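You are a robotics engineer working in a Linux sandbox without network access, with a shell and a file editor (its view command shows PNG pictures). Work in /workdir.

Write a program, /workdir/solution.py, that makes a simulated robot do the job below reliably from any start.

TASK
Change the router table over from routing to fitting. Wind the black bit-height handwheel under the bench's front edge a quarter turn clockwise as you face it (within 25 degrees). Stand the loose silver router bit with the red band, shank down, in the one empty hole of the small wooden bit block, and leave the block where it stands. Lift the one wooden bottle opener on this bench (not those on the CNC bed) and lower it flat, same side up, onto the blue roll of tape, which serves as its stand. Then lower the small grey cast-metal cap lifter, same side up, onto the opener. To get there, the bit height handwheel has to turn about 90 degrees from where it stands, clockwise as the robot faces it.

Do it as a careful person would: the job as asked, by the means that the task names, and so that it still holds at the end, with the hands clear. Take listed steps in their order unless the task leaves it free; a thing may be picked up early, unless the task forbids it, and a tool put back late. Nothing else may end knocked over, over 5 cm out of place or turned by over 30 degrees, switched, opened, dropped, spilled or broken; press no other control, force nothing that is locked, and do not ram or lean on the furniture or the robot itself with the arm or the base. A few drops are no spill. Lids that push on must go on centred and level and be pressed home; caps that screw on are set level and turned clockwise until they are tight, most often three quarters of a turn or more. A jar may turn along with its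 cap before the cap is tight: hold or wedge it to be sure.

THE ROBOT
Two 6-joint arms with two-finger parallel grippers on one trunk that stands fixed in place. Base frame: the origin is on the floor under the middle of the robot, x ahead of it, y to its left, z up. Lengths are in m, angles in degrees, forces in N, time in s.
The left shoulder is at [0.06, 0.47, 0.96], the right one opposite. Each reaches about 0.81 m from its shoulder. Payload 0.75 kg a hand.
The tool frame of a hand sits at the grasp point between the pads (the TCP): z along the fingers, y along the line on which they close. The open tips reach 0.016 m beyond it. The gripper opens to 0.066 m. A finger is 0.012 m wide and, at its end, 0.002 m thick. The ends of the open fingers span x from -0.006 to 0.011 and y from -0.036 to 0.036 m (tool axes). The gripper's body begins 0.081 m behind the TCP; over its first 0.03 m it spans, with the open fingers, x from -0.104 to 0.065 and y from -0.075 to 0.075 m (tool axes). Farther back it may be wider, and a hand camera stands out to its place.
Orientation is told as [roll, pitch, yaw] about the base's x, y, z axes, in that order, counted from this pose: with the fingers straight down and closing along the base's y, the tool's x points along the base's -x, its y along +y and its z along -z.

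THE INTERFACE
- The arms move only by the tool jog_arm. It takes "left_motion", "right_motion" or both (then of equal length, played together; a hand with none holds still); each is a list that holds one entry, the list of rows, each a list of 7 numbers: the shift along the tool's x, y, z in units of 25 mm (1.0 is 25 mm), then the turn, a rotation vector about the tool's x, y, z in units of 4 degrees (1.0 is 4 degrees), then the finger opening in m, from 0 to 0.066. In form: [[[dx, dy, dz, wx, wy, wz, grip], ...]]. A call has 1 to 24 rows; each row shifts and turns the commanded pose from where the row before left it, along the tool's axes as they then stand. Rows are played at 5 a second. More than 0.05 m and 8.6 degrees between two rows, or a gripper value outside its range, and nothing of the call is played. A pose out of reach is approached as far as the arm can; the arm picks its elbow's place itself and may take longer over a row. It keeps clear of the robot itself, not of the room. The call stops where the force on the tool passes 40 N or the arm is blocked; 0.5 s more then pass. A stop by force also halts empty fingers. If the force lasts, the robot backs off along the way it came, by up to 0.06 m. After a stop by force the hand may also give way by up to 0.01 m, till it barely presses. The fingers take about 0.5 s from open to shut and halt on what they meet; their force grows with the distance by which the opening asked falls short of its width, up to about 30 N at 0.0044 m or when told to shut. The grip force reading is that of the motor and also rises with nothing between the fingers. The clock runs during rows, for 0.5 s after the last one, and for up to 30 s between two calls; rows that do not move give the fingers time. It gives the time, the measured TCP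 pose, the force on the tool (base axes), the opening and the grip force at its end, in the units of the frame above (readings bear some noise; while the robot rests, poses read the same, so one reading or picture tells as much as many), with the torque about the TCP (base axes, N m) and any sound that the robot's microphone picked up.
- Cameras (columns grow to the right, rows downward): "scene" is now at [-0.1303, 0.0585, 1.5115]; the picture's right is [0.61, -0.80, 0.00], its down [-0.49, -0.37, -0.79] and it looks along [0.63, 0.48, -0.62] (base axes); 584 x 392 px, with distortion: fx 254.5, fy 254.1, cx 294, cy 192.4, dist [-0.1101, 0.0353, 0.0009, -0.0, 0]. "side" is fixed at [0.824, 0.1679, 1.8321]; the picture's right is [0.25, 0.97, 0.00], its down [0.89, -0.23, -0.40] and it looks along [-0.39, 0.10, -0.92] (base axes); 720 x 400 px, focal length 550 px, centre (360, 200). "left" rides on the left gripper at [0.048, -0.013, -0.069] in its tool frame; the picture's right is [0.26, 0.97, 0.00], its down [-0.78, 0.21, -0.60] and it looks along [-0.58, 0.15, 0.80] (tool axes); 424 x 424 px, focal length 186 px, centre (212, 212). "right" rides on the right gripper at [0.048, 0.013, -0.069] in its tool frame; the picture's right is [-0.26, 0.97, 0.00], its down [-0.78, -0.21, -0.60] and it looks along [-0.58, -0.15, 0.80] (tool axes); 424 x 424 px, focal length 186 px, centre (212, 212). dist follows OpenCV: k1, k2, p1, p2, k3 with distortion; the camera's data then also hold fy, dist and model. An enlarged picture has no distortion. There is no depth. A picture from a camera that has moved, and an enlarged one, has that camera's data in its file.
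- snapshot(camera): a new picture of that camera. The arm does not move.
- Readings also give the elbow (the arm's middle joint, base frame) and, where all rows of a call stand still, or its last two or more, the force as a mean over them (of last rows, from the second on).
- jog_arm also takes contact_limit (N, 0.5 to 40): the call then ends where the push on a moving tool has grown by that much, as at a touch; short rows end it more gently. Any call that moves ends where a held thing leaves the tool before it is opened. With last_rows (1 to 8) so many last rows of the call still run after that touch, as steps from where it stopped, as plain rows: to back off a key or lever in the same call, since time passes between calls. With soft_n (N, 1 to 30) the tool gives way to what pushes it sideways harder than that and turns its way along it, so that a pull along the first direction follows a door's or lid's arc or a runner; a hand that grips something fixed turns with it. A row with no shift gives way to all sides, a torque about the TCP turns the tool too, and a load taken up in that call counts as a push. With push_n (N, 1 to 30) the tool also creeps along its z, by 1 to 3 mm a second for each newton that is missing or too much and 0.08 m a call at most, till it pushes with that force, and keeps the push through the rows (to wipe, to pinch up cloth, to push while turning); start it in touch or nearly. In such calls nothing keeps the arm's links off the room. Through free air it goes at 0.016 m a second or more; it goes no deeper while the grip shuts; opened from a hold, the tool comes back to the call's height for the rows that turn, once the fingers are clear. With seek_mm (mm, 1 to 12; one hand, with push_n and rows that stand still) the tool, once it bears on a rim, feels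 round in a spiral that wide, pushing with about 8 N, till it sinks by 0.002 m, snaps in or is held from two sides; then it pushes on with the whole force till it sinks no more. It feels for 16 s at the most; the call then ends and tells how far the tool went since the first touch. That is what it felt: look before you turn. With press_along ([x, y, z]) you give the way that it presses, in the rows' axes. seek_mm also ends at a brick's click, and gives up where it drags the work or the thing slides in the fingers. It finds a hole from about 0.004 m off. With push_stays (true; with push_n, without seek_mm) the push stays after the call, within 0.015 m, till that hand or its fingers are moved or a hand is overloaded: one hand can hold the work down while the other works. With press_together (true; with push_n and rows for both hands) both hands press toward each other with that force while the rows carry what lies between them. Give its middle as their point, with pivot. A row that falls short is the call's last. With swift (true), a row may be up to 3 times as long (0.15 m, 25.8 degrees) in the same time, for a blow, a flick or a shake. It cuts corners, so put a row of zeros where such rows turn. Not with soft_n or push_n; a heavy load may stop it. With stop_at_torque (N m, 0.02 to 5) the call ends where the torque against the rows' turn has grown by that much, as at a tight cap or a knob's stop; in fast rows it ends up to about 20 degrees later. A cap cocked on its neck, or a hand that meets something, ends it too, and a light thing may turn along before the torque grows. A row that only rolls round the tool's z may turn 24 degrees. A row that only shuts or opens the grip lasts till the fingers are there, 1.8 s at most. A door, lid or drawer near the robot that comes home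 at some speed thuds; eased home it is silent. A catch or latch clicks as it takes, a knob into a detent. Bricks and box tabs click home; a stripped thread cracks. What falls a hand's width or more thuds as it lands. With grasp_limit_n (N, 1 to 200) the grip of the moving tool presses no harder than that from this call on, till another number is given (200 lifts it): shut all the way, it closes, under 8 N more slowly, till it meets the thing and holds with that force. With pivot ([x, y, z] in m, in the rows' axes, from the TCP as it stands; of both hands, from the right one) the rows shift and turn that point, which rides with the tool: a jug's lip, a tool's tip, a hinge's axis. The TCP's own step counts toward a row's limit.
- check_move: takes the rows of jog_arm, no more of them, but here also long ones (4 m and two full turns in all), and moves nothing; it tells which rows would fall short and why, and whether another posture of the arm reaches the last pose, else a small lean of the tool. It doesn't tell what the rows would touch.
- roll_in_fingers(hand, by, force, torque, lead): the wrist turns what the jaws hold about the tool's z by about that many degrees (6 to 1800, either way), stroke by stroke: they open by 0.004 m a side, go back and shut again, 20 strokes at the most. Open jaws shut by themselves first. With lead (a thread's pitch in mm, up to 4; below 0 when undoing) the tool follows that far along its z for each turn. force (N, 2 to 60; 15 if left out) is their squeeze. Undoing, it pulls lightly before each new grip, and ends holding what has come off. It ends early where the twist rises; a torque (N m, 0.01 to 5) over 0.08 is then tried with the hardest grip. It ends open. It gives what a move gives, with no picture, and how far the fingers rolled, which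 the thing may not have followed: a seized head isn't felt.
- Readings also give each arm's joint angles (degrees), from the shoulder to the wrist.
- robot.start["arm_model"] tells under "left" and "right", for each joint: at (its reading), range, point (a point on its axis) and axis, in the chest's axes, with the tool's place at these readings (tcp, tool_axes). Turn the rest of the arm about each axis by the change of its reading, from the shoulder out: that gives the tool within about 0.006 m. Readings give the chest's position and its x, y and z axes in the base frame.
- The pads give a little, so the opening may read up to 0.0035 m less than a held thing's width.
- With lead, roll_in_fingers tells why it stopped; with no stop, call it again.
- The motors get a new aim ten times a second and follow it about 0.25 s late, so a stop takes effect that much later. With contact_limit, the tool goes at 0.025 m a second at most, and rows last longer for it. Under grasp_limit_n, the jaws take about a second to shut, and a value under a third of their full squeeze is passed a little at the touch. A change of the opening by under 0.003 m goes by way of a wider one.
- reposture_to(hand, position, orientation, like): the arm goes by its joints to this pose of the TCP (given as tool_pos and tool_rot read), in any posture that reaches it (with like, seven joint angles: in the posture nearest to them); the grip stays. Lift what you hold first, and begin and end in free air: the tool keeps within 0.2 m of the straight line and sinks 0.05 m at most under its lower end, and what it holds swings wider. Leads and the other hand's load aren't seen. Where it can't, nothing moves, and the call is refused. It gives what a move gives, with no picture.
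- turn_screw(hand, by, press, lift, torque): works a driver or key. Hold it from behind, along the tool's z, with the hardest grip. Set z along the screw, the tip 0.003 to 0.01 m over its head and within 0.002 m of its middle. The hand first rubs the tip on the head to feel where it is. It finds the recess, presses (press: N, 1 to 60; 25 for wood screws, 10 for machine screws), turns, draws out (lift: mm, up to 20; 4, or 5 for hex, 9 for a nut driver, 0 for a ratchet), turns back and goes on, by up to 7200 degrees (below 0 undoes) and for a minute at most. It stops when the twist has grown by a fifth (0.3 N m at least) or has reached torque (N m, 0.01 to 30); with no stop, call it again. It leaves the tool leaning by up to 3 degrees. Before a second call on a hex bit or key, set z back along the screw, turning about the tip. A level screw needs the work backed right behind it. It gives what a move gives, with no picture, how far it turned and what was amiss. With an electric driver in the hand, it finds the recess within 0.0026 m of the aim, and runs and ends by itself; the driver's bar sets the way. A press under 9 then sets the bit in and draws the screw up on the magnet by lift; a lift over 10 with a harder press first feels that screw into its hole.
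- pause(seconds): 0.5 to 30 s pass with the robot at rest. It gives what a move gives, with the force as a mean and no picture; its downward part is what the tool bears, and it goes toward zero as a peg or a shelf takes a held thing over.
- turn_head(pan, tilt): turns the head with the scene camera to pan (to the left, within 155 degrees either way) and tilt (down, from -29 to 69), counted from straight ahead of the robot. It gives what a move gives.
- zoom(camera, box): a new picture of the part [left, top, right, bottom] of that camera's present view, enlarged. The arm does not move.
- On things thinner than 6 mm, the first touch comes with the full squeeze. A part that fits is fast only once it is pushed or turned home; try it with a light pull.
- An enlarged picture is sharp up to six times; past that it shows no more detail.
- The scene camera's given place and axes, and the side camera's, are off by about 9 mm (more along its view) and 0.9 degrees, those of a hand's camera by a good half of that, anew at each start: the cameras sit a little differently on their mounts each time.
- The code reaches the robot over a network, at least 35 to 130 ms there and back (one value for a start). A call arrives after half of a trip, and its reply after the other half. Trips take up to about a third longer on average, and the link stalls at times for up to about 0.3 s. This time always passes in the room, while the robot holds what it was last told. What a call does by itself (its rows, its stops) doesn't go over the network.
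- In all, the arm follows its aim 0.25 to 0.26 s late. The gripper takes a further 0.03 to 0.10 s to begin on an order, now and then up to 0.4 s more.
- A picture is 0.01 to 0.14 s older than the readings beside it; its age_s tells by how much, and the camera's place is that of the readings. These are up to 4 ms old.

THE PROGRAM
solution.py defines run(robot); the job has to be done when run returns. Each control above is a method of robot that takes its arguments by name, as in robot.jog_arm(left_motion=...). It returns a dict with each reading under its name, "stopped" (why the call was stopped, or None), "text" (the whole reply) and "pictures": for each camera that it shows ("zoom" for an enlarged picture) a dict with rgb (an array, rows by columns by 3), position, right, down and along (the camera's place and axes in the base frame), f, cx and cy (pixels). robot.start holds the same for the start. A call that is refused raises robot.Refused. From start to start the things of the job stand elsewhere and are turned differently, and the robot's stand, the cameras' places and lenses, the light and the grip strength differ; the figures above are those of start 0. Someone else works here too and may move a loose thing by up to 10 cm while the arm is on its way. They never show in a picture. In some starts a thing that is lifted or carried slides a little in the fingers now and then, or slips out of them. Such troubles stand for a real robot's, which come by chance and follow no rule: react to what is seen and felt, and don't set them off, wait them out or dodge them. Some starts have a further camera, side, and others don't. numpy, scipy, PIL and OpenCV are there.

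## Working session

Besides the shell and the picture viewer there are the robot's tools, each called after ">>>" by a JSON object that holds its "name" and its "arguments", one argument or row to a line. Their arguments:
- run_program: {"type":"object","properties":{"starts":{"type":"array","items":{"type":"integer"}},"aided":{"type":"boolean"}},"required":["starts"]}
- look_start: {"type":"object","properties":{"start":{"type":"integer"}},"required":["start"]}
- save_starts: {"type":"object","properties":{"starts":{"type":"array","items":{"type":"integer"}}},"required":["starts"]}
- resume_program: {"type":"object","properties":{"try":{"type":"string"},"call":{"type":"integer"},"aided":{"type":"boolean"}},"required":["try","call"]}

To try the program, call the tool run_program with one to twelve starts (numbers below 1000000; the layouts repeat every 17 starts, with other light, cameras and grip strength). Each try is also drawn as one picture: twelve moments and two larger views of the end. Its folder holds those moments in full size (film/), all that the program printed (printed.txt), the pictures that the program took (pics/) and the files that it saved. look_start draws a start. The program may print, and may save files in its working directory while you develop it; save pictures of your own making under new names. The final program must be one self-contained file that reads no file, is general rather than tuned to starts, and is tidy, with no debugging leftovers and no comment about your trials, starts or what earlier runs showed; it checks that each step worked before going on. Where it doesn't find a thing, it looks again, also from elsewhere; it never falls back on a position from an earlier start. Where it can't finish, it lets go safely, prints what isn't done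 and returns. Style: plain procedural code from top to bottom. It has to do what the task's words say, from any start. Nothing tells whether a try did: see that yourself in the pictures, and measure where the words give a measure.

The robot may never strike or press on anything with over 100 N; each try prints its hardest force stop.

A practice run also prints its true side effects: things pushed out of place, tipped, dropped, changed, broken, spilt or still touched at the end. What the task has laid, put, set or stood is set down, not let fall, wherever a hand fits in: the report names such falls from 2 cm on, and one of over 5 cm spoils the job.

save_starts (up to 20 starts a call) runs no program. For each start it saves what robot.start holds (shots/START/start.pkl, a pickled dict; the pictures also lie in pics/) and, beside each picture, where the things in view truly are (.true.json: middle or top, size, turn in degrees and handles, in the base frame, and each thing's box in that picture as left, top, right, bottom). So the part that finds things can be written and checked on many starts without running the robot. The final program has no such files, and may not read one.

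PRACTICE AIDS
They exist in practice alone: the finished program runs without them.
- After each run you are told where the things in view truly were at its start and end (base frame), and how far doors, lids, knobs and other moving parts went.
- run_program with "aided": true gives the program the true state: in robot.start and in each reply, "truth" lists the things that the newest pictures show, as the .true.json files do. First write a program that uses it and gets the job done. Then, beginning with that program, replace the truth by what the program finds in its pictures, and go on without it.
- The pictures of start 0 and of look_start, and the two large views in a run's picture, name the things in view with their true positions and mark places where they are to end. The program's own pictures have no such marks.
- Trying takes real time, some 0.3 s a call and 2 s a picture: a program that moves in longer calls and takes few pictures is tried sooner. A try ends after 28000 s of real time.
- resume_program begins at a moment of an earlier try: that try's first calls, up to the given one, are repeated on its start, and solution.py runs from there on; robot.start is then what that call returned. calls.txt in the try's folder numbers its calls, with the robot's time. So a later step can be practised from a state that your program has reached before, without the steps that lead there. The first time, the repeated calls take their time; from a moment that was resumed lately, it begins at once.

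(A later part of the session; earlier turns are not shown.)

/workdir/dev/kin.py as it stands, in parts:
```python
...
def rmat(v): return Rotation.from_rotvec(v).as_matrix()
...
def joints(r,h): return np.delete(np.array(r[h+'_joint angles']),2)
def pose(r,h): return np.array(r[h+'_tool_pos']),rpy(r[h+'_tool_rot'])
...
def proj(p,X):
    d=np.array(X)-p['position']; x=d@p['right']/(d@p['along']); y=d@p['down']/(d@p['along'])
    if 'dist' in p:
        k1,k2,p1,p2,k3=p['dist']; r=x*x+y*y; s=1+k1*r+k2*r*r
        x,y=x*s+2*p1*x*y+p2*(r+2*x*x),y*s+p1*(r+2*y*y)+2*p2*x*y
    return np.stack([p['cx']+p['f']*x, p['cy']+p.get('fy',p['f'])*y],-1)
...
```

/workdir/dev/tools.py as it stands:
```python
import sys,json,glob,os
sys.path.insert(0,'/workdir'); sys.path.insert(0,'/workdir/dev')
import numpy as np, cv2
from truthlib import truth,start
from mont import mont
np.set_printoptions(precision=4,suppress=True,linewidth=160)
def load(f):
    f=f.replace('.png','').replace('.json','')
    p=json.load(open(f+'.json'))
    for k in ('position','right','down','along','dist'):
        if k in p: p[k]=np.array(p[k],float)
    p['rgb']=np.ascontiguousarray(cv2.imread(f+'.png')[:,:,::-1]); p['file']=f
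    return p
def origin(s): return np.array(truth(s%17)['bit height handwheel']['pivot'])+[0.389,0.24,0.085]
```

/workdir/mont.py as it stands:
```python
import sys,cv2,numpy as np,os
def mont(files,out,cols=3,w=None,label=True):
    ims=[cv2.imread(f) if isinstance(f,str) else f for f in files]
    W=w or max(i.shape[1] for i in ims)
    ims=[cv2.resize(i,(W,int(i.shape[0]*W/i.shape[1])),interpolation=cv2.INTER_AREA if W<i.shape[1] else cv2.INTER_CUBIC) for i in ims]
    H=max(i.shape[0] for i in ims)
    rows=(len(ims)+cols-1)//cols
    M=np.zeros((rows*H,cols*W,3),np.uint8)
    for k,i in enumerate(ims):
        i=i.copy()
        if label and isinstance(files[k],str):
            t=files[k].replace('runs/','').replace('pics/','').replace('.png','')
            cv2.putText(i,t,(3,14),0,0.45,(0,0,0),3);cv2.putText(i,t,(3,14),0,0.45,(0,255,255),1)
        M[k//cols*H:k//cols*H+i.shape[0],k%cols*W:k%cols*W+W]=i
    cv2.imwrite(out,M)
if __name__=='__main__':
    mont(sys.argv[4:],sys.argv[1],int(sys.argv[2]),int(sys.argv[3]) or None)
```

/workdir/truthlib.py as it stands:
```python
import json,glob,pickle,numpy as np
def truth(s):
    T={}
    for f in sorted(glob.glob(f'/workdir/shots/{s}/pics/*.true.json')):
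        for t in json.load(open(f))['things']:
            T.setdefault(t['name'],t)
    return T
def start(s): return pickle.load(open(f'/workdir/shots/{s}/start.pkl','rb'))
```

View /workdir/v/a.png

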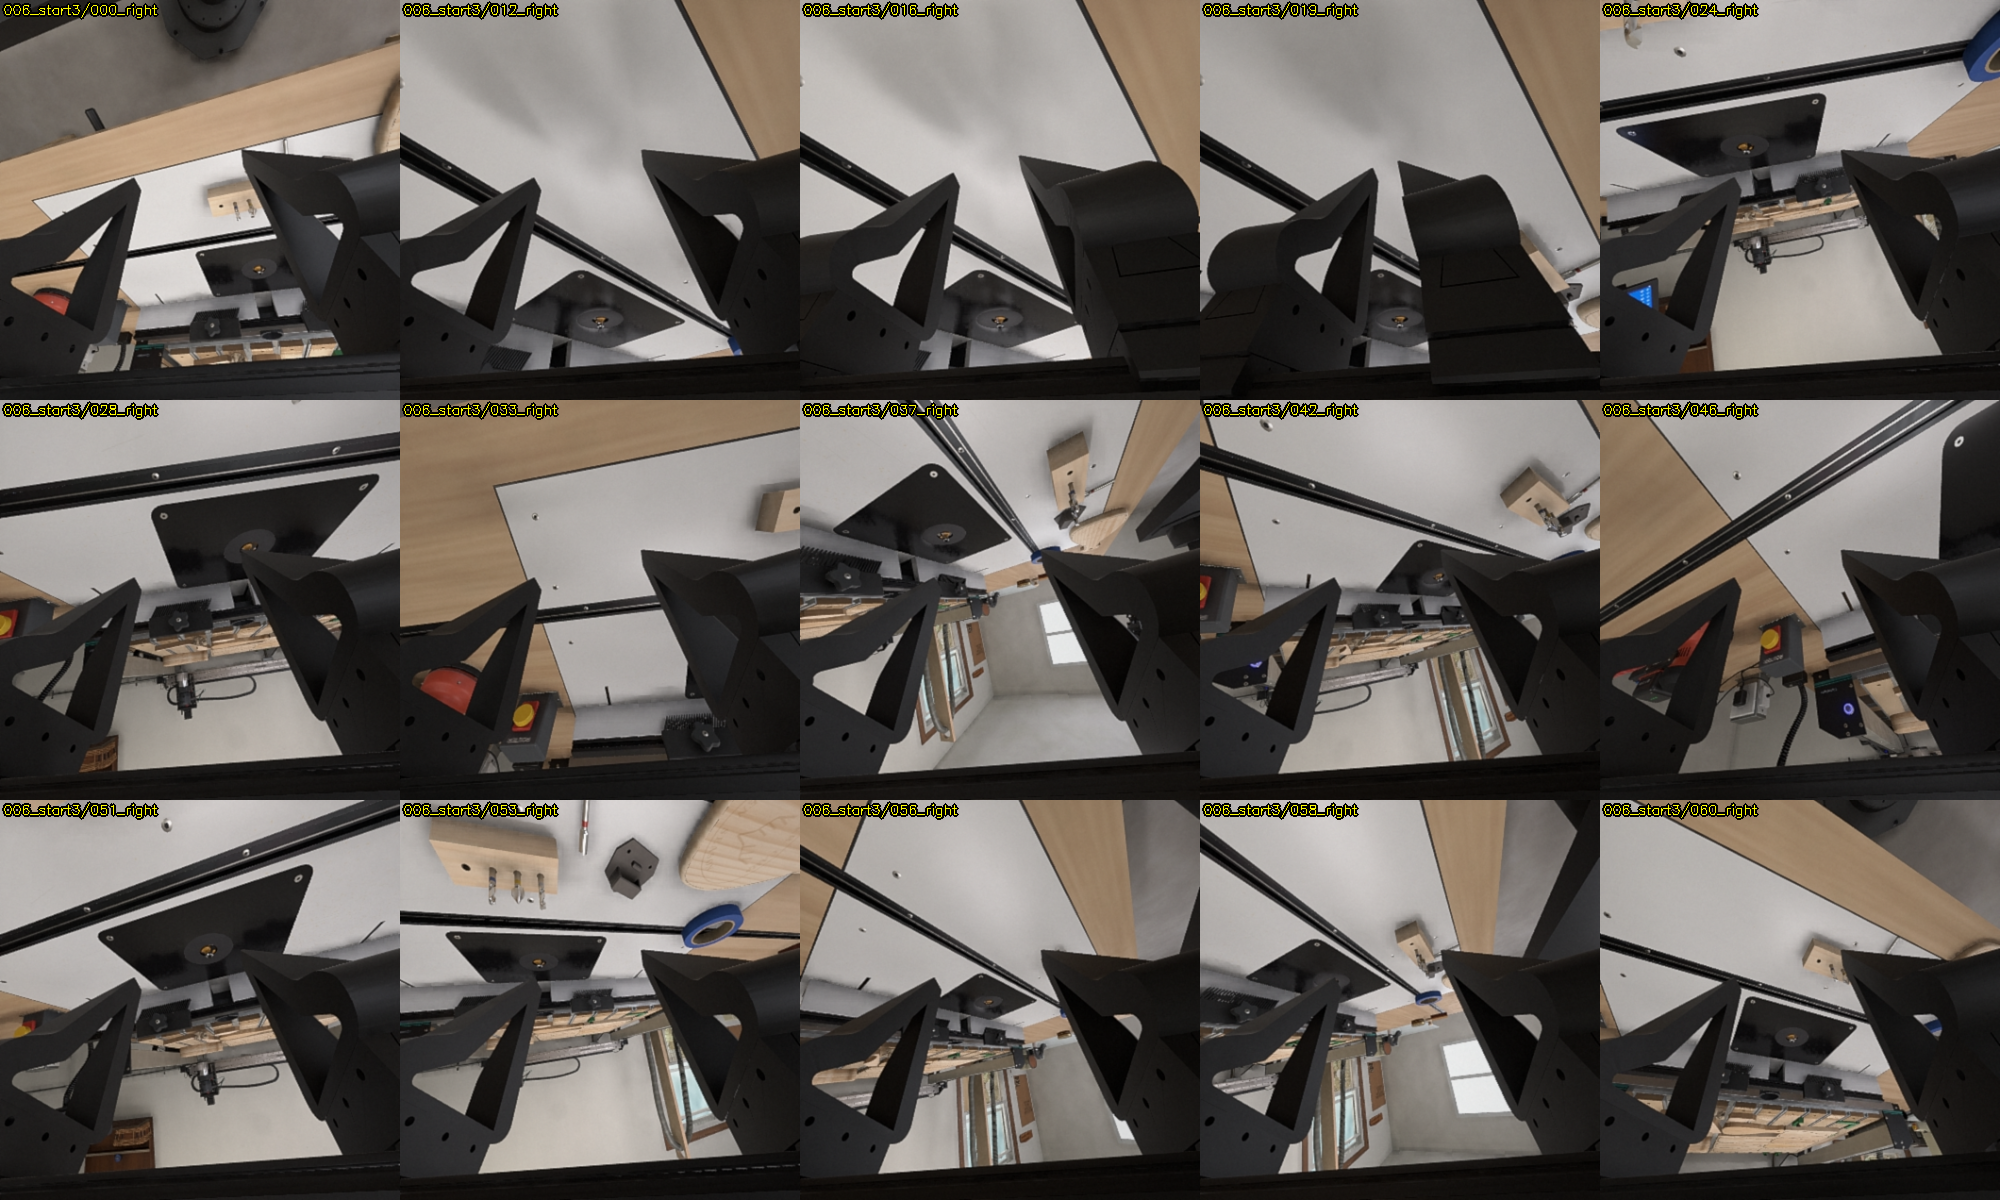

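```bash
cd /workdir; cat > dev/vis.py <<'E'
import numpy as np, cv2
from scipy.ndimage import gaussian_filter1d, maximum_filter1d
from kin import rmat,rvec,rz,ry,rx
DARK,LIGHT,ANY,LINE=0,1,2,3
def as_view(p):
    rgb=p['rgb']
    if 'dist' in p:
        K=np.array([[p['f'],0,p['cx']-.5],[0,p['fy'],p['cy']-.5],[0,0,1]]); N=K.copy(); N[1,1]=p['f']
        rgb=cv2.undistort(rgb,K,np.array(p['dist']),None,N)
    u,_,vt=np.linalg.svd(np.column_stack([p['right'],p['down'],p['along']]))
    return dict(rgb=rgb,log=np.log(rgb.astype(np.float32)+25),f=p['f'],c=np.array([p['cx'],p['cy']])-.5,pos=np.array(p['position'],float),R=u@vt)
def project(v,X):
    d=(np.asarray(X)-v['pos'])@v['R']
    return v['c']+v['f']*d[...,:2]/np.maximum(d[...,2:],1e-3)
def nudged(v,x): return {**v,'pos':v['pos']+x[:3],'R':rmat(x[3:6])@v['R']}
def sample(img,uv):
    m=uv.reshape(len(uv),-1,2).astype(np.float32)
    return cv2.remap(img,m,None,cv2.INTER_LINEAR,borderMode=cv2.BORDER_REPLICATE).reshape(uv.shape[:-1]+img.shape[2:])
def inside(v,uv,m=2):
    H,W=v['rgb'].shape[:2]
    ok=(uv[...,0]>m)&(uv[...,0]<W-1-m)&(uv[...,1]>m)&(uv[...,1]<H-1-m)
    if 'hidden' in v: ok&=sample(v['hidden'],uv)==0
    return ok
def segs(corners,step,closed=False):
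    P=np.array(corners,float)
    if closed: P=np.vstack([P,P[:1]])
    out=[]
    for a,b in zip(P[:-1],P[1:]):
        L=np.linalg.norm(b-a); n=max(1,int(round(L/step))) if step>0 else -step
        m=a+(b-a)*((np.arange(n)+.5)/n)[:,None]
        out.append(np.stack([m,m+(b-a)/L*1e-3],1))
    return np.concatenate(out)
def responses(v,uv,kind,reach,width=None):
    t=uv[:,1]-uv[:,0]; t/=np.linalg.norm(t,axis=1,keepdims=True)+1e-12; n=t[:,::-1]*[1,-1]
    pad=6; s=np.arange(-reach-pad,reach+pad+.25,.5)
    g=uv[:,:1]+s[:,None]*n[:,None]
    prof=sum(sample(v['log'],g+k*t[:,None]) for k in (-1.5,0,1.5))/3
    d=gaussian_filter1d(prof,1.6,axis=1,order=1)*2
    m=d.mean(2)
    R=np.where((kind==DARK)[:,None],-m,np.where((kind==LIGHT)[:,None],m,np.sqrt(m**2+4*d.var(2))))
    if (kind==LINE).any():
        L=np.max([np.sqrt(np.maximum(-np.roll(m,w,1),0)*np.maximum(np.roll(m,-w,1),0)) for w in range(2,10)],0)
        R=np.where((kind==LINE)[:,None],L,R)
    R=np.maximum(R,0)*inside(v,g)
    return n,s[2*pad:-2*pad],R[:,2*pad:-2*pad]
def nearest(s,R,floor,reach):
    pk=(R[:,1:-1]>=R[:,:-2])&(R[:,1:-1]>R[:,2:])&(R[:,1:-1]>floor)&(R[:,:-2]>0)&(R[:,2:]>0)
    sc=pk*np.sqrt(R[:,1:-1])*np.exp(-.5*(s[1:-1]/reach*1.5)**2)
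    k=sc.argmax(1)+1; i=np.arange(len(R)); a,b,c=R[i,k-1],R[i,k],R[i,k+1]
    return s[k]+.25*(a-c)/np.minimum(a-2*b+c,-1e-9),sc.max(1)>0
def fit(views,model,x0,sigma,reaches=(8,5,3,2,2),floor=0.02,noise=1.0,x=None,dbg=None):
    """model(x) -> list of (uv N,2,2 ; kind N)"""
    x0=np.array(x0,float); x=x0.copy() if x is None else np.array(x,float); sigma=np.array(sigma,float)
    for reach in reaches:
        M=model(x); D=[model(x+e*1e-3) for e in np.diag(sigma)]
        J=[];r=[];ok=[];seen=[];F=[]
        for k,(v,(uv,kind)) in enumerate(zip(views,M)):
            n,s,R=responses(v,uv,kind,reach); off,good=nearest(s,R,floor,reach)
            vis=inside(v,uv[:,0])&(kind>=0); good&=vis
            J.append(np.stack([((d[k][0][:,0]-uv[:,0])*n).sum(1)*1e3 for d in D],1)); r.append(off*good); ok.append(good); seen.append(vis); F.append((uv[:,0],uv[:,0]+n*off[:,None],good,vis))
        J,r,ok,seen=map(np.concatenate,(J,r,ok,seen)); J=J*ok[:,None]
        z=np.zeros(len(x))
        for c in (reach/2,reach/3,reach/4,reach/4):
            w=ok/(1+((r-J@z)/c)**2)/noise**2
            H=J.T@(J*w[:,None])+np.eye(len(x))
            z=np.linalg.solve(H,J.T@(w*r)-(x-x0)/sigma)
        x=x+z*sigma
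    res=r-J@z
    if dbg is not None: dbg.update(F=F,res=res,ok=ok,seen=seen)
    return x,(ok&(abs(res)<1)).sum()/max(seen.sum(),1),np.linalg.inv(H)*np.outer(sigma,sigma)
def search(v,model,x0,sigma,reach=40,floor=0.08):
    x0=np.array(x0,float); sigma=np.array(sigma,float)
    (uv,kind),=model(x0); n,s,R=responses(v,uv,kind,reach)
    J=np.stack([((model(x0+e*1e-3)[0][0][:,0]-uv[:,0])*n).sum(1)*1e3 for e in np.diag(sigma)],1)
    use=(R.max(1)>floor/2)&(kind>=0); R=np.minimum(R[use]/floor,1)**2; J=J[use]
    rng=np.random.default_rng(0); Z=rng.normal(size=(4000,len(x0))); px=np.sqrt((J**2).sum(1).mean()) if len(J) else 1
    for blur in (6,4,2.5,1.5,1):
        B=gaussian_filter1d(maximum_filter1d(R,int(2*blur)+1,axis=1),blur,axis=1,mode='constant'); B[:,[0,-1]]=0
        k=np.clip(np.rint((Z@J.T+reach)*2).astype(int),0,len(s)-1)
        sc=B[np.arange(len(J)),k].sum(1)-0.5*(Z**2).sum(1)
        top=Z[np.argsort(-sc)[:60]]
        Z=np.vstack([top,np.repeat(top,30,0)+rng.normal(size=(1800,len(x0)))*min(0.5,blur/px)])
    return x0+top[0]*sigma
def draw(v,F,k=2):
    im=cv2.resize(v['rgb'][:,:,::-1],None,fx=k,fy=k,interpolation=cv2.INTER_CUBIC)
    for a,b,g,s in zip(*F):
        if s: cv2.circle(im,tuple(np.rint(((a+.5)*k-.5)*8).astype(int).tolist()),8,(0,255,0) if g and np.linalg.norm(a-b)<1 else (0,0,255),-1,cv2.LINE_AA,3)
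    return im
E
cat > dev/b1.py <<'E'
from tools import *
from vis import *
names='front side t0 t1 px0 px1 py edge'.split()
g0=np.array([-0.336,0.411,-0.155,-0.125,-0.11,0.11,0.1475,-0.415])
def bench(g):
    fr,sd,t0,t1,p0,p1,py,ed=g
    L=[([(fr,-.4,0),(fr,.4,0)],LINE,80),
       ([(-.33,sd,0),(-.16,sd,0)],LINE,20),([(-.33,-sd,0),(-.16,-sd,0)],LINE,20),([(-.12,sd,0),(.1,sd,0)],LINE,20),([(-.12,-sd,0),(.1,-sd,0)],LINE,20),
       ([(t0,.7,0),(t0,-.7,0)],DARK,120),([(t1,-.7,0),(t1,.7,0)],DARK,120),
       ([(p0,.13,0),(p0,-.13,0)],DARK,25),([(-.09,-py,0),(.09,-py,0)],DARK,25),([(.09,py,0),(-.09,py,0)],DARK,25),
       ([(ed,-.7,0),(ed,.7,0)],DARK,80)]
    S=[segs(c,-n) for c,k,n in L]
    return np.concatenate(S),np.concatenate([[k]*n for c,k,n in L])
if __name__=='__main__':
  views=[];grp=[];Os=[]
  for s in (2,3,8,16):
    for rng in (range(12,18),range(25,31)):
        for i in rng:
            f=f'runs/004_start{s}/pics/{i:03d}_zoom'
            if os.path.exists(f+'.json'): views.append(as_view(load(f))); grp.append(len(Os))
        Os.append(origin(s))
  xs=[]
  for gi,O in enumerate(Os):
    vs=[v for v,g in zip(views,grp) if g==gi]
    def model(x):
        P,k=bench(np.r_[x[6],g0[1],x[7:]]); return [(project(nudged(v,x),P+O),k) for v in vs]
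    d={}
    x,q,C=fit(vs,model,np.r_[np.zeros(6),g0[0],g0[2:]],[.006]*3+[.01]*3+[.002,1e-6]+[.002]*5,reaches=(40,25,15,8,4,3,2,2),dbg=d)
    print(len(vs),round(q,2),x[:3]*1e3,np.degrees(x[3:6]),x[6:]*1e3,np.std(d['res'][d['ok']]))
    if gi==1: mont([draw(v,F,1) for v,F in zip(vs,d['F'])],'v/a.png',2)
E
ls runs/004_start2/pics/*.png | tr '\n' ' ' | sed 's/runs.004_start2.pics.//g'; python3 dev/b1.py
```

```text
000_left.png 000_right.png 000_scene.png 000_side.png 005_scene.png 006_zoom.png 007_zoom.png 008_zoom.png 009_zoom.png 010_zoom.png 011_zoom.png 012_zoom.png 013_zoom.png 014_zoom.png 015_zoom.png 016_zoom.png 017_zoom.png 018_side.png 019_zoom.png 020_zoom.png 021_zoom.png 022_zoom.png 023_zoom.png 024_zoom.png 025_zoom.png 026_zoom.png 027_zoom.png 028_zoom.png 029_zoom.png 030_zoom.png 6 0.93 [3.353  1.8516 8.7564] [ 0.5988 -0.1106  0.8403] [-337.9994 -155.     -126.5048 -113.0827  110.      148.1553 -416.3446] 0.22504253514898778
6 0.92 [-6.6144 -4.3022  0.926 ] [ 0.0728 -0.2889  0.2289] [-337.3722 -155.     -130.4077 -112.9644  110.      148.5804 -415.8426] 0.17268145181490596
6 0.95 [ 0.6194 -2.2589 -4.1422] [ 0.5025  0.1779 -0.3977] [-337.5705 -155.     -125.6667 -113.1062  110.      148.6273 -415.8376] 0.18070363568599487
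6 0.93 [ 4.709  -0.9576  4.8176] [ 0.267   0.5903 -0.0456] [-337.3303 -155.     -125.1785 -113.108   110.      148.7619 -415.7301] 0.21443728904531742
6 0.95 [  4.8188 -11.8826   0.7877] [-0.666   0.3485  0.7629] [-337.5145 -155.     -125.5036 -113.0468  110.      148.6273 -415.8282] 0.18629124145188689
6 0.97 [ 4.7914  3.1659 -6.7076] [-0.202   0.0758 -0.1087] [-337.3495 -155.     -125.2081 -112.9822  110.      148.677  -415.7509] 0.1706237266220524
6 0.93 [ -1.5014   4.8915 -11.0373] [ 0.6492 -0.396  -0.0991] [-337.9019 -155.     -126.3431 -113.0707  110.      148.0932 -416.3073] 0.2043797920993227
5 0.9 [-3.4905 -4.2384 -0.9281] [-0.2977  0.8105  0.4362] [-337.3853 -155.     -146.1315 -132.5713  110.      147.5    -415.7549] 0.10758618834603648
```

View /workdir/v/a.png

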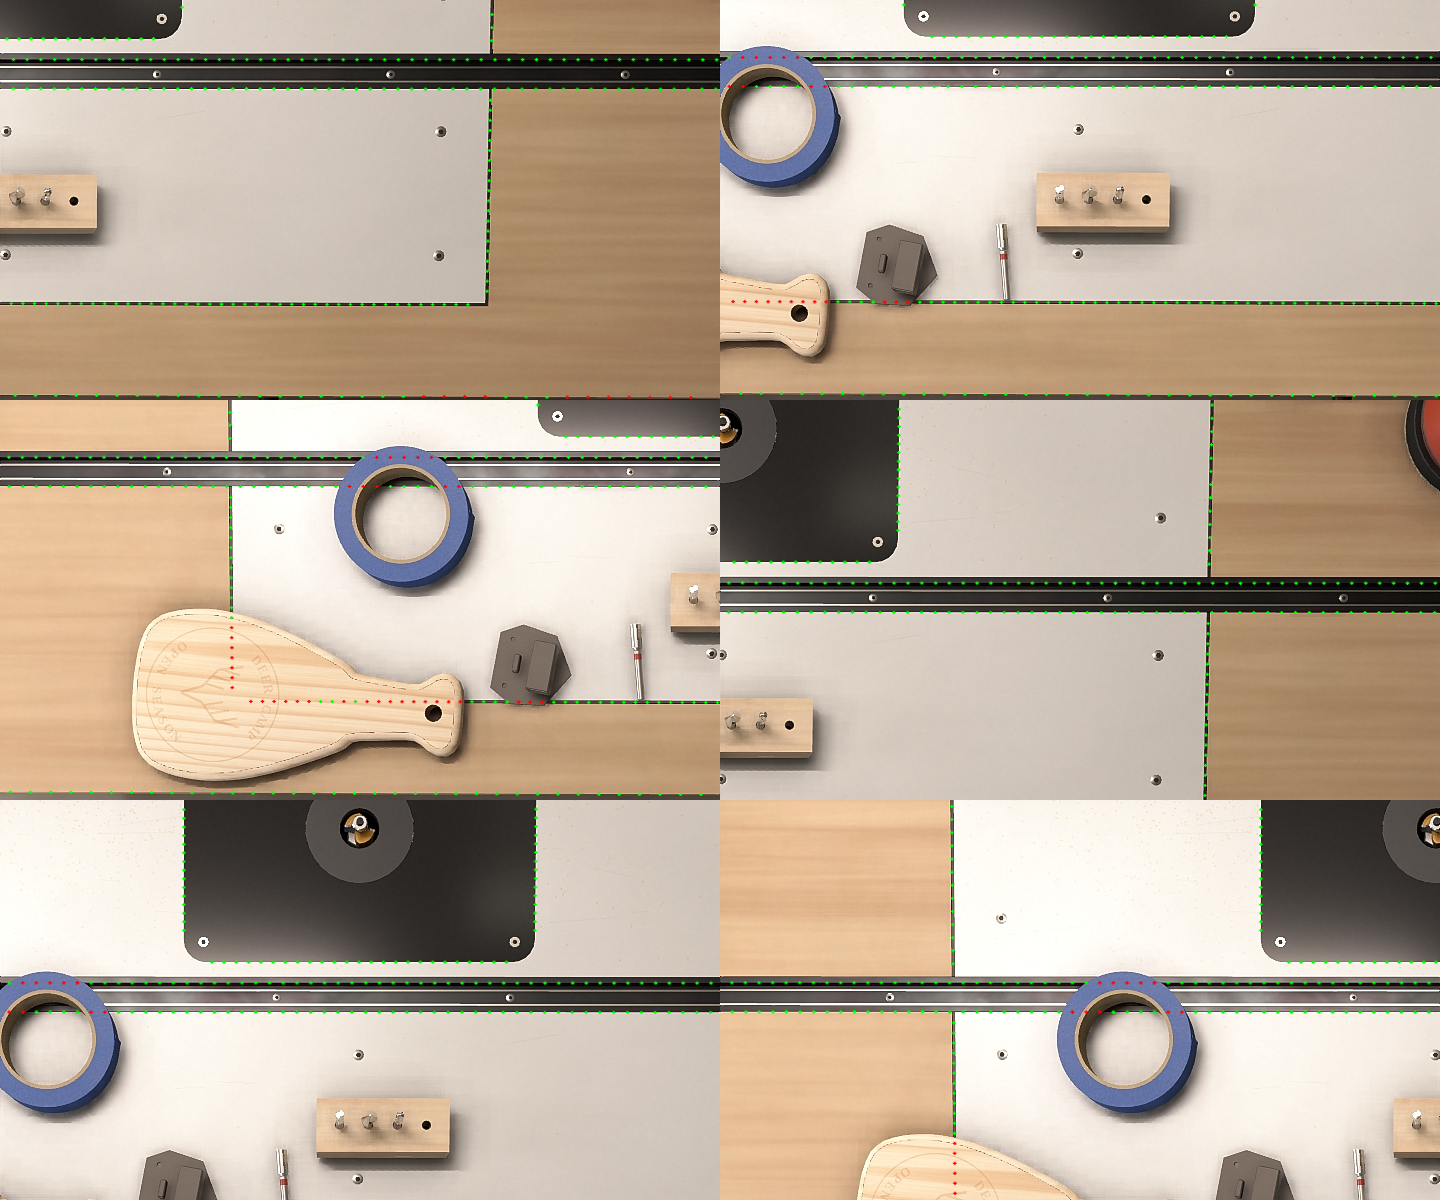

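```bash
cd /workdir; python3 - <<'E'
s=open('dev/vis.py').read()
s=s.replace("log=np.log(rgb.astype(np.float32)+25)","img=rgb.astype(np.float32)")
s=s.replace("sample(v['log'],g+k","sample(v['img'],g+k")
s=s.replace("d=gaussian_filter1d(prof,1.6,axis=1,order=1)*2\n","d=gaussian_filter1d(prof,1.6,axis=1,order=1)*2/(prof.mean((1,2),keepdims=True)+25)\n")
s+='''
def circle(c,r,n,a0=0,a1=360):
    a=np.radians(np.linspace(a0,a1,n,endpoint=False))[:,None]+[0,1e-3/r]
    return np.array(c)+r*np.stack([np.cos(a),np.sin(a),0*a],-1)
'''
open('dev/vis.py','w').write(s)
E
cat > dev/b2.py <<'E'
from b1 import *
g0=np.array([-0.3375,0.411,-0.155,-0.125,-0.113,0.113,0.149,-0.416])
for s in (2,3,8,16):
    O=origin(s); T=truth(s)
    for rng in (list(range(12,18))+[8,11],list(range(25,31))+[21,24]):
        vs=[as_view(load(f'runs/004_start{s}/pics/{i:03d}_zoom')) for i in rng if os.path.exists(f'runs/004_start{s}/pics/{i:03d}_zoom.json')]
        B=np.array(T['bit block']['centre'])+[0,0,.015]
        E=np.concatenate([segs(B+np.array([[-.022,-.055,0],[-.022,.055,0],[.022,.055,0],[.022,-.055,0]]),.004,True),circle(B+[0,-.036,0],.004,20),circle(np.r_[T['masking tape']['centre'][:2],0.854],.056,60),circle(O,.045,40)])
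        def model(x):
            P,k=bench(x[6:]); return [(project(nudged(v,x),np.concatenate([P+O,E])),np.r_[k,[ANY]*len(E)]) for v in vs]
        d={}
        x,q,C=fit(vs,lambda x:model(np.r_[x,g0]),np.zeros(6),[.006]*3+[.01]*3,reaches=(40,25,15,8,4))
        x,q,C=fit(vs,model,np.r_[np.zeros(6),g0],[.006]*3+[.01]*3+[.003]*8,reaches=(5,4,3,3,2,2),dbg=d,x=np.r_[x,g0])
        print(len(vs),round(q,2),x[:3]*1e3,np.degrees(x[3:6]),x[6:]*1e3,np.std(d['res'][d['ok']]))
E
python3 dev/b2.py
```

```text
8 0.93 [4.2444 1.2767 9.2358] [ 0.6105 -0.1105  0.8676] [-336.5924  411.2768 -153.9149 -124.6552 -112.0537  113.      148.6036 -415.0319] 0.3244311540147919
8 0.94 [-4.5458 -4.7612  1.6184] [ 0.0897 -0.2083  0.2542] [-336.6201  411.0901 -154.3019 -124.4716 -112.3165  113.      148.5944 -415.2025] 0.3189347810941925
8 0.95 [ 1.8327 -2.4841 -3.8487] [ 0.5058  0.1959 -0.3847] [-336.5213  411.062  -154.0452 -124.5052 -112.0936  113.      148.6912 -414.71  ] 0.2706279775037941
8 0.93 [ 7.2294 -0.8107  5.5783] [ 0.2623  0.663  -0.0536] [-336.4398  411.3807 -153.8277 -124.0249 -111.9093  113.      148.8511 -414.9601] 0.29627937116886477
8 0.94 [  6.2217 -12.3688   1.3747] [-0.6601  0.3911  0.7899] [-336.5737  411.0078 -154.2218 -124.6136 -112.4242  113.      148.6875 -414.7529] 0.3179033003583811
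8 0.97 [ 5.5016  3.2579 -5.9724] [-0.2025  0.0747 -0.101 ] [-336.5624  411.2948 -154.0412 -124.2502 -112.0617  113.      148.7896 -415.0261] 0.24239645698405055
8 0.94 [ -0.6601   4.6071 -10.7989] [ 0.6533 -0.4094 -0.0808] [-336.5086  411.2219 -153.9645 -124.6756 -112.1959  113.      148.5405 -415.0248] 0.321892590780291
7 0.25 [ -0.1243 -39.8216  50.0402] [ 1.6781  0.3222 -0.585 ] [-339.4126  421.0693 -151.866  -127.4992 -112.1937  113.      149.     -419.849 ] 0.9924898474722025
```

```bash
cd /workdir; cat > dev/h1.py <<'E'
from b1 import *
import pickle,kin
g0=np.array([-0.3365,0.4112,-0.154,-0.1243,-0.1121,0.1121,0.1486,-0.415])
P,K=bench(g0)
if __name__=='__main__':
 out={}
 for s in (2,3,14):
    O=origin(s); log=pickle.load(open(f'runs/006_start{s}/log.pkl','rb')); ims=[]
    for h in ('right','left'):
        L=[e for e in log if e['h']==h and e['kind']=='pose']
        m=np.percentile([e['hand']['rgb'].mean(2) for e in L],90,axis=0)<80
        hid=cv2.dilate(m.astype(np.uint8),np.ones((7,7),np.uint8))
        for e in L:
            v=as_view(e['hand']); v['hidden']=hid
            def model(x):
                w=nudged(v,x); return [(project(w,P+O),np.where((P[:,0]+O-w['pos'])@w['R'][:,2]>0.03,K,-1))]
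            sg=[.008]*3+[.04]*3
            x=search(v,model,np.zeros(6),sg); d={}
            x,q,C=fit([v],model,np.zeros(6),sg,x=x,reaches=(5,3,2,2,2),dbg=d,noise=.3)
            w=nudged(v,x); p,R=kin.pose(e['r'],h)
            dp=w['pos']+rmat(x[3:])@(p-v['pos'])-p
            print(s,h,'%.2f'%q,d['ok'].sum(),np.round(kin.joints(e['r'],h)),'tcp',np.round(dp*1e3,1),'rot',np.round(np.degrees(x[3:]),1),'tool',np.round(np.degrees(R.T@x[3:]),1),'sd',np.round(np.sqrt(np.diag(C))[:3]*1e3,1))
            out.setdefault((s,h),[]).append(dict(q=kin.joints(e['r'],h),p=p,R=R,cp=v['pos'],cR=v['R'],tp=w['pos'],tR=w['R'],C=C,qual=q,r={k:v for k,v in e['r'].items() if k not in('pictures','truth')}))
            ims.append(draw(v,d['F'][0],1))
    if s==3: mont(ims[:10]+ims[26:36],'v/a.png',5,400)
 pickle.dump(out,open('dev/hand.pkl','wb'))
E
time python3 dev/h1.py > v/h1.txt; awk 'NR%26<9' v/h1.txt
```

```text
2 right 0.96 149 [ 30.  44.  42. -11.  63.  21.] tcp [-4.6  5.8 -0.3] rot [-0.7 -0.8  1.4] tool [-0.  -0.6 -1.6] sd [0.3 0.4 0.6]
2 right 0.75 237 [  3.  44.  46.  48.  78. -78.] tcp [-9.4  0.5 -2.5] rot [-0.6 -2.1  0.4] tool [ 1.1  0.1 -1.9] sd [0.2 0.2 0.2]
2 right 0.78 150 [  3.  21.  78.  24.  58. -46.] tcp [-5.2  4.9 -1.6] rot [-1.3 -1.1  1.1] tool [ 0.8  0.1 -1.8] sd [0.3 0.7 0.9]
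2 right 0.80 224 [ 50.  27.  64. -18.  52.  29.] tcp [-11.    3.2  -5.5] rot [-0.4 -2.4  1.5] tool [ 0.1 -1.9 -2.1] sd [0.3 1.4 0.8]
2 right 0.89 275 [ -4.  15.  82.  29.  73. -74.] tcp [-6.7  1.9 -2.3] rot [-0.8 -1.3  1.1] tool [ 0.8  0.1 -1.7] sd [0.2 0.2 0.2]
2 right 0.79 276 [  4.  19.  79.  35.  74. -79.] tcp [-8.2 -0.9 -2.7] rot [-0.5 -1.9  1. ] tool [ 1.   0.1 -2. ] sd [0.3 0.3 0.2]
2 right 0.84 225 [30. 30. 49.  1. 93. -8.] tcp [-7.   2.5 -1.7] rot [ 0.1 -1.   1.6] tool [ 0.4 -0.9 -1.7] sd [0.2 0.4 0.3]
2 right 0.69 218 [ 32.  20.  76.  25.  57. -44.] tcp [-6.7  5.9 -1.2] rot [-0.3 -1.5  1. ] tool [ 0.6 -0.2 -1.7] sd [0.3 0.6 0.5]
2 right 0.90 157 [ 14.  22.  70. -10.  70.  32.] tcp [-0.7 10.1  0.2] rot [-1.3 -0.1  1.2] tool [ 0.8 -0.4 -1.5] sd [0.5 0.9 0.5]
2 left 0.69 162 [ 16.  12. 121.  80.  20. -97.] tcp [-2.9  9.6 -4.6] rot [ 1.3 -3.3 -1.1] tool [-1.3 -1.6  3. ] sd [0.5 0.2 0.8]
2 left 0.84 223 [ 18.  25.  74.  21.  62. -49.] tcp [-7.4  7.5  6.3] rot [-0.7 -1.9 -2.7] tool [ 0.1 -1.6  2.9] sd [0.2 0.2 0.2]
2 left 0.86 151 [37. 28. 80.  5. 38. -8.] tcp [-9.8  6.   2.5] rot [ 0.2 -1.8 -2.3] tool [ 0.3 -1.2  2.7] sd [0.3 0.4 0.7]
2 left 0.88 121 [ 38.  44.  60. -38.  41.  57.] tcp [-12.3   0.7   0.6] rot [ 1.3  0.4 -2.5] tool [1.  0.5 2.6] sd [0.2 0.3 0.5]
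2 left 0.64 67 [ 28.  25.  90. -28.  45.  59.] tcp [-8.4 -3.2  1.3] rot [ 0.4  0.2 -3.1] tool [1.1 0.  2.9] sd [1.3 3.2 3. ]
2 left 0.64 104 [ 26.  10. 118.   8.  16. -10.] tcp [-11.5   0.2   4.7] rot [ 1.4 -1.5 -1.1] tool [-0.9 -0.6  2. ] sd [0.2 0.5 0.3]
2 left 0.87 228 [ 30.  30.  74.  13.  34. -18.] tcp [-11.8   8.4   4.5] rot [ 0.5 -1.8 -2. ] tool [ 0.2 -1.   2.5] sd [0.9 0.5 0.9]
2 left 0.75 148 [ 32.  10. 110. -50.  29.  70.] tcp [-11.1  -1.1  -1. ] rot [ 1.4  0.1 -2.2] tool [0.6 0.1 2.5] sd [0.5 0.7 1. ]
2 left 0.91 269 [ 50.  30.  84. -29.  21.  36.] tcp [-8.   6.1 -3.8] rot [ 1.  -2.1 -1.9] tool [-0.  -1.   2.8] sd [0.2 0.3 0.6]
3 right 0.94 168 [ 57.  40.  57. -39.  55.  61.] tcp [-9.2  4.7  5. ] rot [-0.1  0.9 -0.9] tool [0.6 0.9 0.7] sd [0.1 0.4 0.6]
3 right 0.97 152 [ 36.  24.  78. -18.  50.  34.] tcp [-8.   2.7  6.8] rot [ 0.5  0.9 -0.3] tool [-0.4  0.8  0.6] sd [0.3 0.3 0.7]
3 right 1.00 125 [14. 21. 72.  2. 96.  8.] tcp [-0.7  6.3 11.5] rot [ 0.9  1.1 -0.2] tool [-1.   1.   0.1] sd [0.3 0.3 0.2]
3 right 0.77 240 [  4.  20.  85.  51.  67. -90.] tcp [-9.6 -8.5  7.2] rot [0.7 0.3 0.4] tool [-0.6 -0.6  0.1] sd [0.2 0.2 0.2]
3 right 0.99 155 [  4.   2. 104.  26.  51. -49.] tcp [-9.   0.8  8.9] rot [0.6 1.  0.1] tool [-1.   0.4  0.5] sd [0.3 0.7 0.6]
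3 right 1.00 152 [ 9. 29. 57. -3. 85. 22.] tcp [-1.2 11.8 11.7] rot [-0.1  1.3 -0.3] tool [0.5 1.3 0.3] sd [0.4 0.9 0.3]
3 right 0.95 156 [ 48.  40.  50. -28.  68.  55.] tcp [-8.4  2.5  6.6] rot [ 0.6  0.8 -0.2] tool [-0.4  0.8  0.5] sd [0.3 0.5 0.6]
3 right 0.85 231 [ 60.  17.  82. -28.  50.  45.] tcp [-12.8  -6.9   1.2] rot [ 0.7 -0.2  0.3] tool [-0.5 -0.5  0.1] sd [0.2 0.7 0.5]
3 right 0.97 244 [ 18.  35.  50.  -5. 101. -47.] tcp [-7.7  1.7 10.6] rot [ 0.4  1.1 -0.2] tool [-1.2  0.1  0.1] sd [0.2 0.2 0.1]
3 left 0.87 124 [ 31.   1. 113. -39.  27.  52.] tcp [ 1.8 -1.  -0. ] rot [ 0.2 -0.9 -2.1] tool [ 1.3 -0.9  1.7] sd [0.2 0.4 0.6]
3 left 0.85 106 [ 50.  47.  40. -40.  78.  72.] tcp [ 0.1  1.6 -0.8] rot [-0.2  0.2 -2.3] tool [1.7 0.3 1.6] sd [0.5 0.5 0.5]
3 left 0.91 280 [ 36.  34.  48.  10.  81. -30.] tcp [ 2.3 -2.6 -1.5] rot [-0.6 -2.4 -1.2] tool [-1.5 -1.5  1.8] sd [0.3 0.2 0.2]
3 left 0.84 93 [ 22.  15.  91.   9.  51. -20.] tcp [ 5.6  0.8 -2.1] rot [ 0.4 -2.2 -1.2] tool [-1.  -1.5  1.8] sd [0.3 0.4 0.6]
3 left 0.87 261 [ 42.  17.  89.  39.  39. -56.] tcp [ 4.4 -6.1  1.9] rot [-0.1 -2.5  0.3] tool [-1.9 -0.7  1.6] sd [0.3 0.5 0.3]
3 left 0.88 142 [ 51.  17.  84. -16.  64.  50.] tcp [-1.9 -5.3 -4.1] rot [-0.1 -1.4 -1.3] tool [ 0.4 -1.4  1.2] sd [0.2 0.4 0.5]
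3 left 0.91 177 [39. 11. 99.  5. 41. -9.] tcp [ 2.6 -2.  -1.4] rot [-0.1 -2.7 -1.2] tool [-1.  -1.9  1.9] sd [0.4 0.3 0.5]
3 left 0.89 135 [ 30.  13.  87. -16.  58.  40.] tcp [ 2.7 -0.4 -0.1] rot [ 0.3 -0.6 -1.8] tool [ 0.6 -0.6  1.7] sd [0.4 0.8 0.8]
3 left 0.90 134 [ 35.   9. 101. -28.  52.  60.] tcp [ 1.2 -0.1 -0.9] rot [-0.2 -0.3 -2.1] tool [ 1.3 -0.2  1.7] sd [0.2 0.9 0.9]
14 right 1.00 155 [ 37.  38.  51. -16.  61.  30.] tcp [ 4.9 -2.5 -1.1] rot [ 1.5  1.6 -2.4] tool [-0.2  1.2  3. ] sd [0.3 0.2 0.6]
14 right 0.99 124 [ 18.  38.  46.   3. 106.  12.] tcp [ 3.2 -0.4 -0.6] rot [ 0.1  1.2 -2.5] tool [-0.7  1.2  2.4] sd [0.3 0.4 0.2]
14 right 0.76 269 [  9.  32.  66.  49.  68. -81.] tcp [1.  2.  3.4] rot [ 1.2  2.6 -1.2] tool [-1.  -0.6  2.9] sd [0.2 0.2 0.2]
14 right 0.95 133 [ 10.  12.  90.  22.  52. -40.] tcp [3.2 1.5 0.3] rot [ 1.7  1.9 -2. ] tool [-1.1  0.3  3. ] sd [0.3 0.5 0.7]
14 right 0.93 234 [ 57.  29.  61. -23.  55.  37.] tcp [ 5.2 -1.7 -0.9] rot [ 1.2  1.8 -2.5] tool [0.2 1.1 3.1] sd [0.3 0.9 0.5]
14 right 0.87 283 [  2.   6.  96.  28.  67. -70.] tcp [2.  3.3 1.9] rot [ 1.3  2.1 -2. ] tool [-1.2 -0.3  2.9] sd [0.2 0.2 0.2]
14 right 0.80 275 [ 11.  11.  90.  36.  66. -76.] tcp [0.4 3.3 2.7] rot [ 1.   2.3 -1.8] tool [-1.  -0.4  2.9] sd [0.4 0.3 0.2]
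14 right 0.98 251 [38. 26. 57.  0. 90. -1.] tcp [ 3.   0.2 -0.3] rot [ 0.4  1.6 -2.5] tool [-1.   1.   2.6] sd [0.2 0.3 0.2]
14 right 1.00 153 [ 16.  15.  85. -10.  56.  24.] tcp [ 4.7 -0.3  0.2] rot [ 1.4  1.4 -2.8] tool [0.1 1.4 3.1] sd [0.4 0.8 0.7]
14 left 0.85 124 [18. 34. 60.  0. 97. -3.] tcp [ 1.6  7.2 -9.9] rot [3.9 0.7 2.1] tool [-2.9  2.1 -2.7] sd [0.2 0.2 0.2]
14 left 0.92 211 [ 29.  -6. 106. -10.  51.  20.] tcp [  8.1   7.1 -14.7] rot [2.  0.5 1.5] tool [-2.3  0.9 -0.4] sd [0.4 0.8 1.3]
14 left 0.89 189 [ 44.   7. 102. -25.  35.  39.] tcp [ 10.5   6.5 -10. ] rot [1.5 0.1 1.1] tool [-1.8  0.6  0. ] sd [0.2 0.7 0.9]
14 left 0.90 146 [ 27.  18.  76. -14.  71.  46.] tcp [ 6.1  5.3 -7.1] rot [2.9 0.6 2.7] tool [-3.7 -0.3 -1.4] sd [0.3 0.7 0.4]
14 left 0.84 221 [  9.  -2. 123.  57.  31. -78.] tcp [  1.3 -12.6 -12.3] rot [ 0.2  2.9 -1.9] tool [ 2.7  2.2 -0.2] sd [0.2 0.2 0.5]
14 left 0.88 271 [  5.  36.  48.  34.  82. -68.] tcp [ -0.6  -3.6 -13.5] rot [2.8 3.3 1. ] tool [ 1.3  3.6 -2.2] sd [0.3 0.4 0.3]
14 left 0.92 121 [ 21.  40.  40.   4.  93. -22.] tcp [  2.7   4.  -10.6] rot [3.1 1.7 2.8] tool [-1.5  3.3 -2.7] sd [0.2 0.3 0.2]
14 left 0.86 261 [ 15.  17.  76.  21.  71. -52.] tcp [  0.4   0.7 -14.2] rot [2.8 2.6 1.1] tool [ 0.4  3.6 -1.5] sd [0.3 0.4 0.2]
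14 left 0.86 295 [ 12.  12.  90.  34.  62. -70.] tcp [ -1.   -3.2 -14.1] rot [ 2.4  3.2 -0.1] tool [ 1.8  3.3 -1.2] sd [0.3 0.4 0.2]
real	0m17.788s
user	0m32.200s
sys	0m0.719s
```

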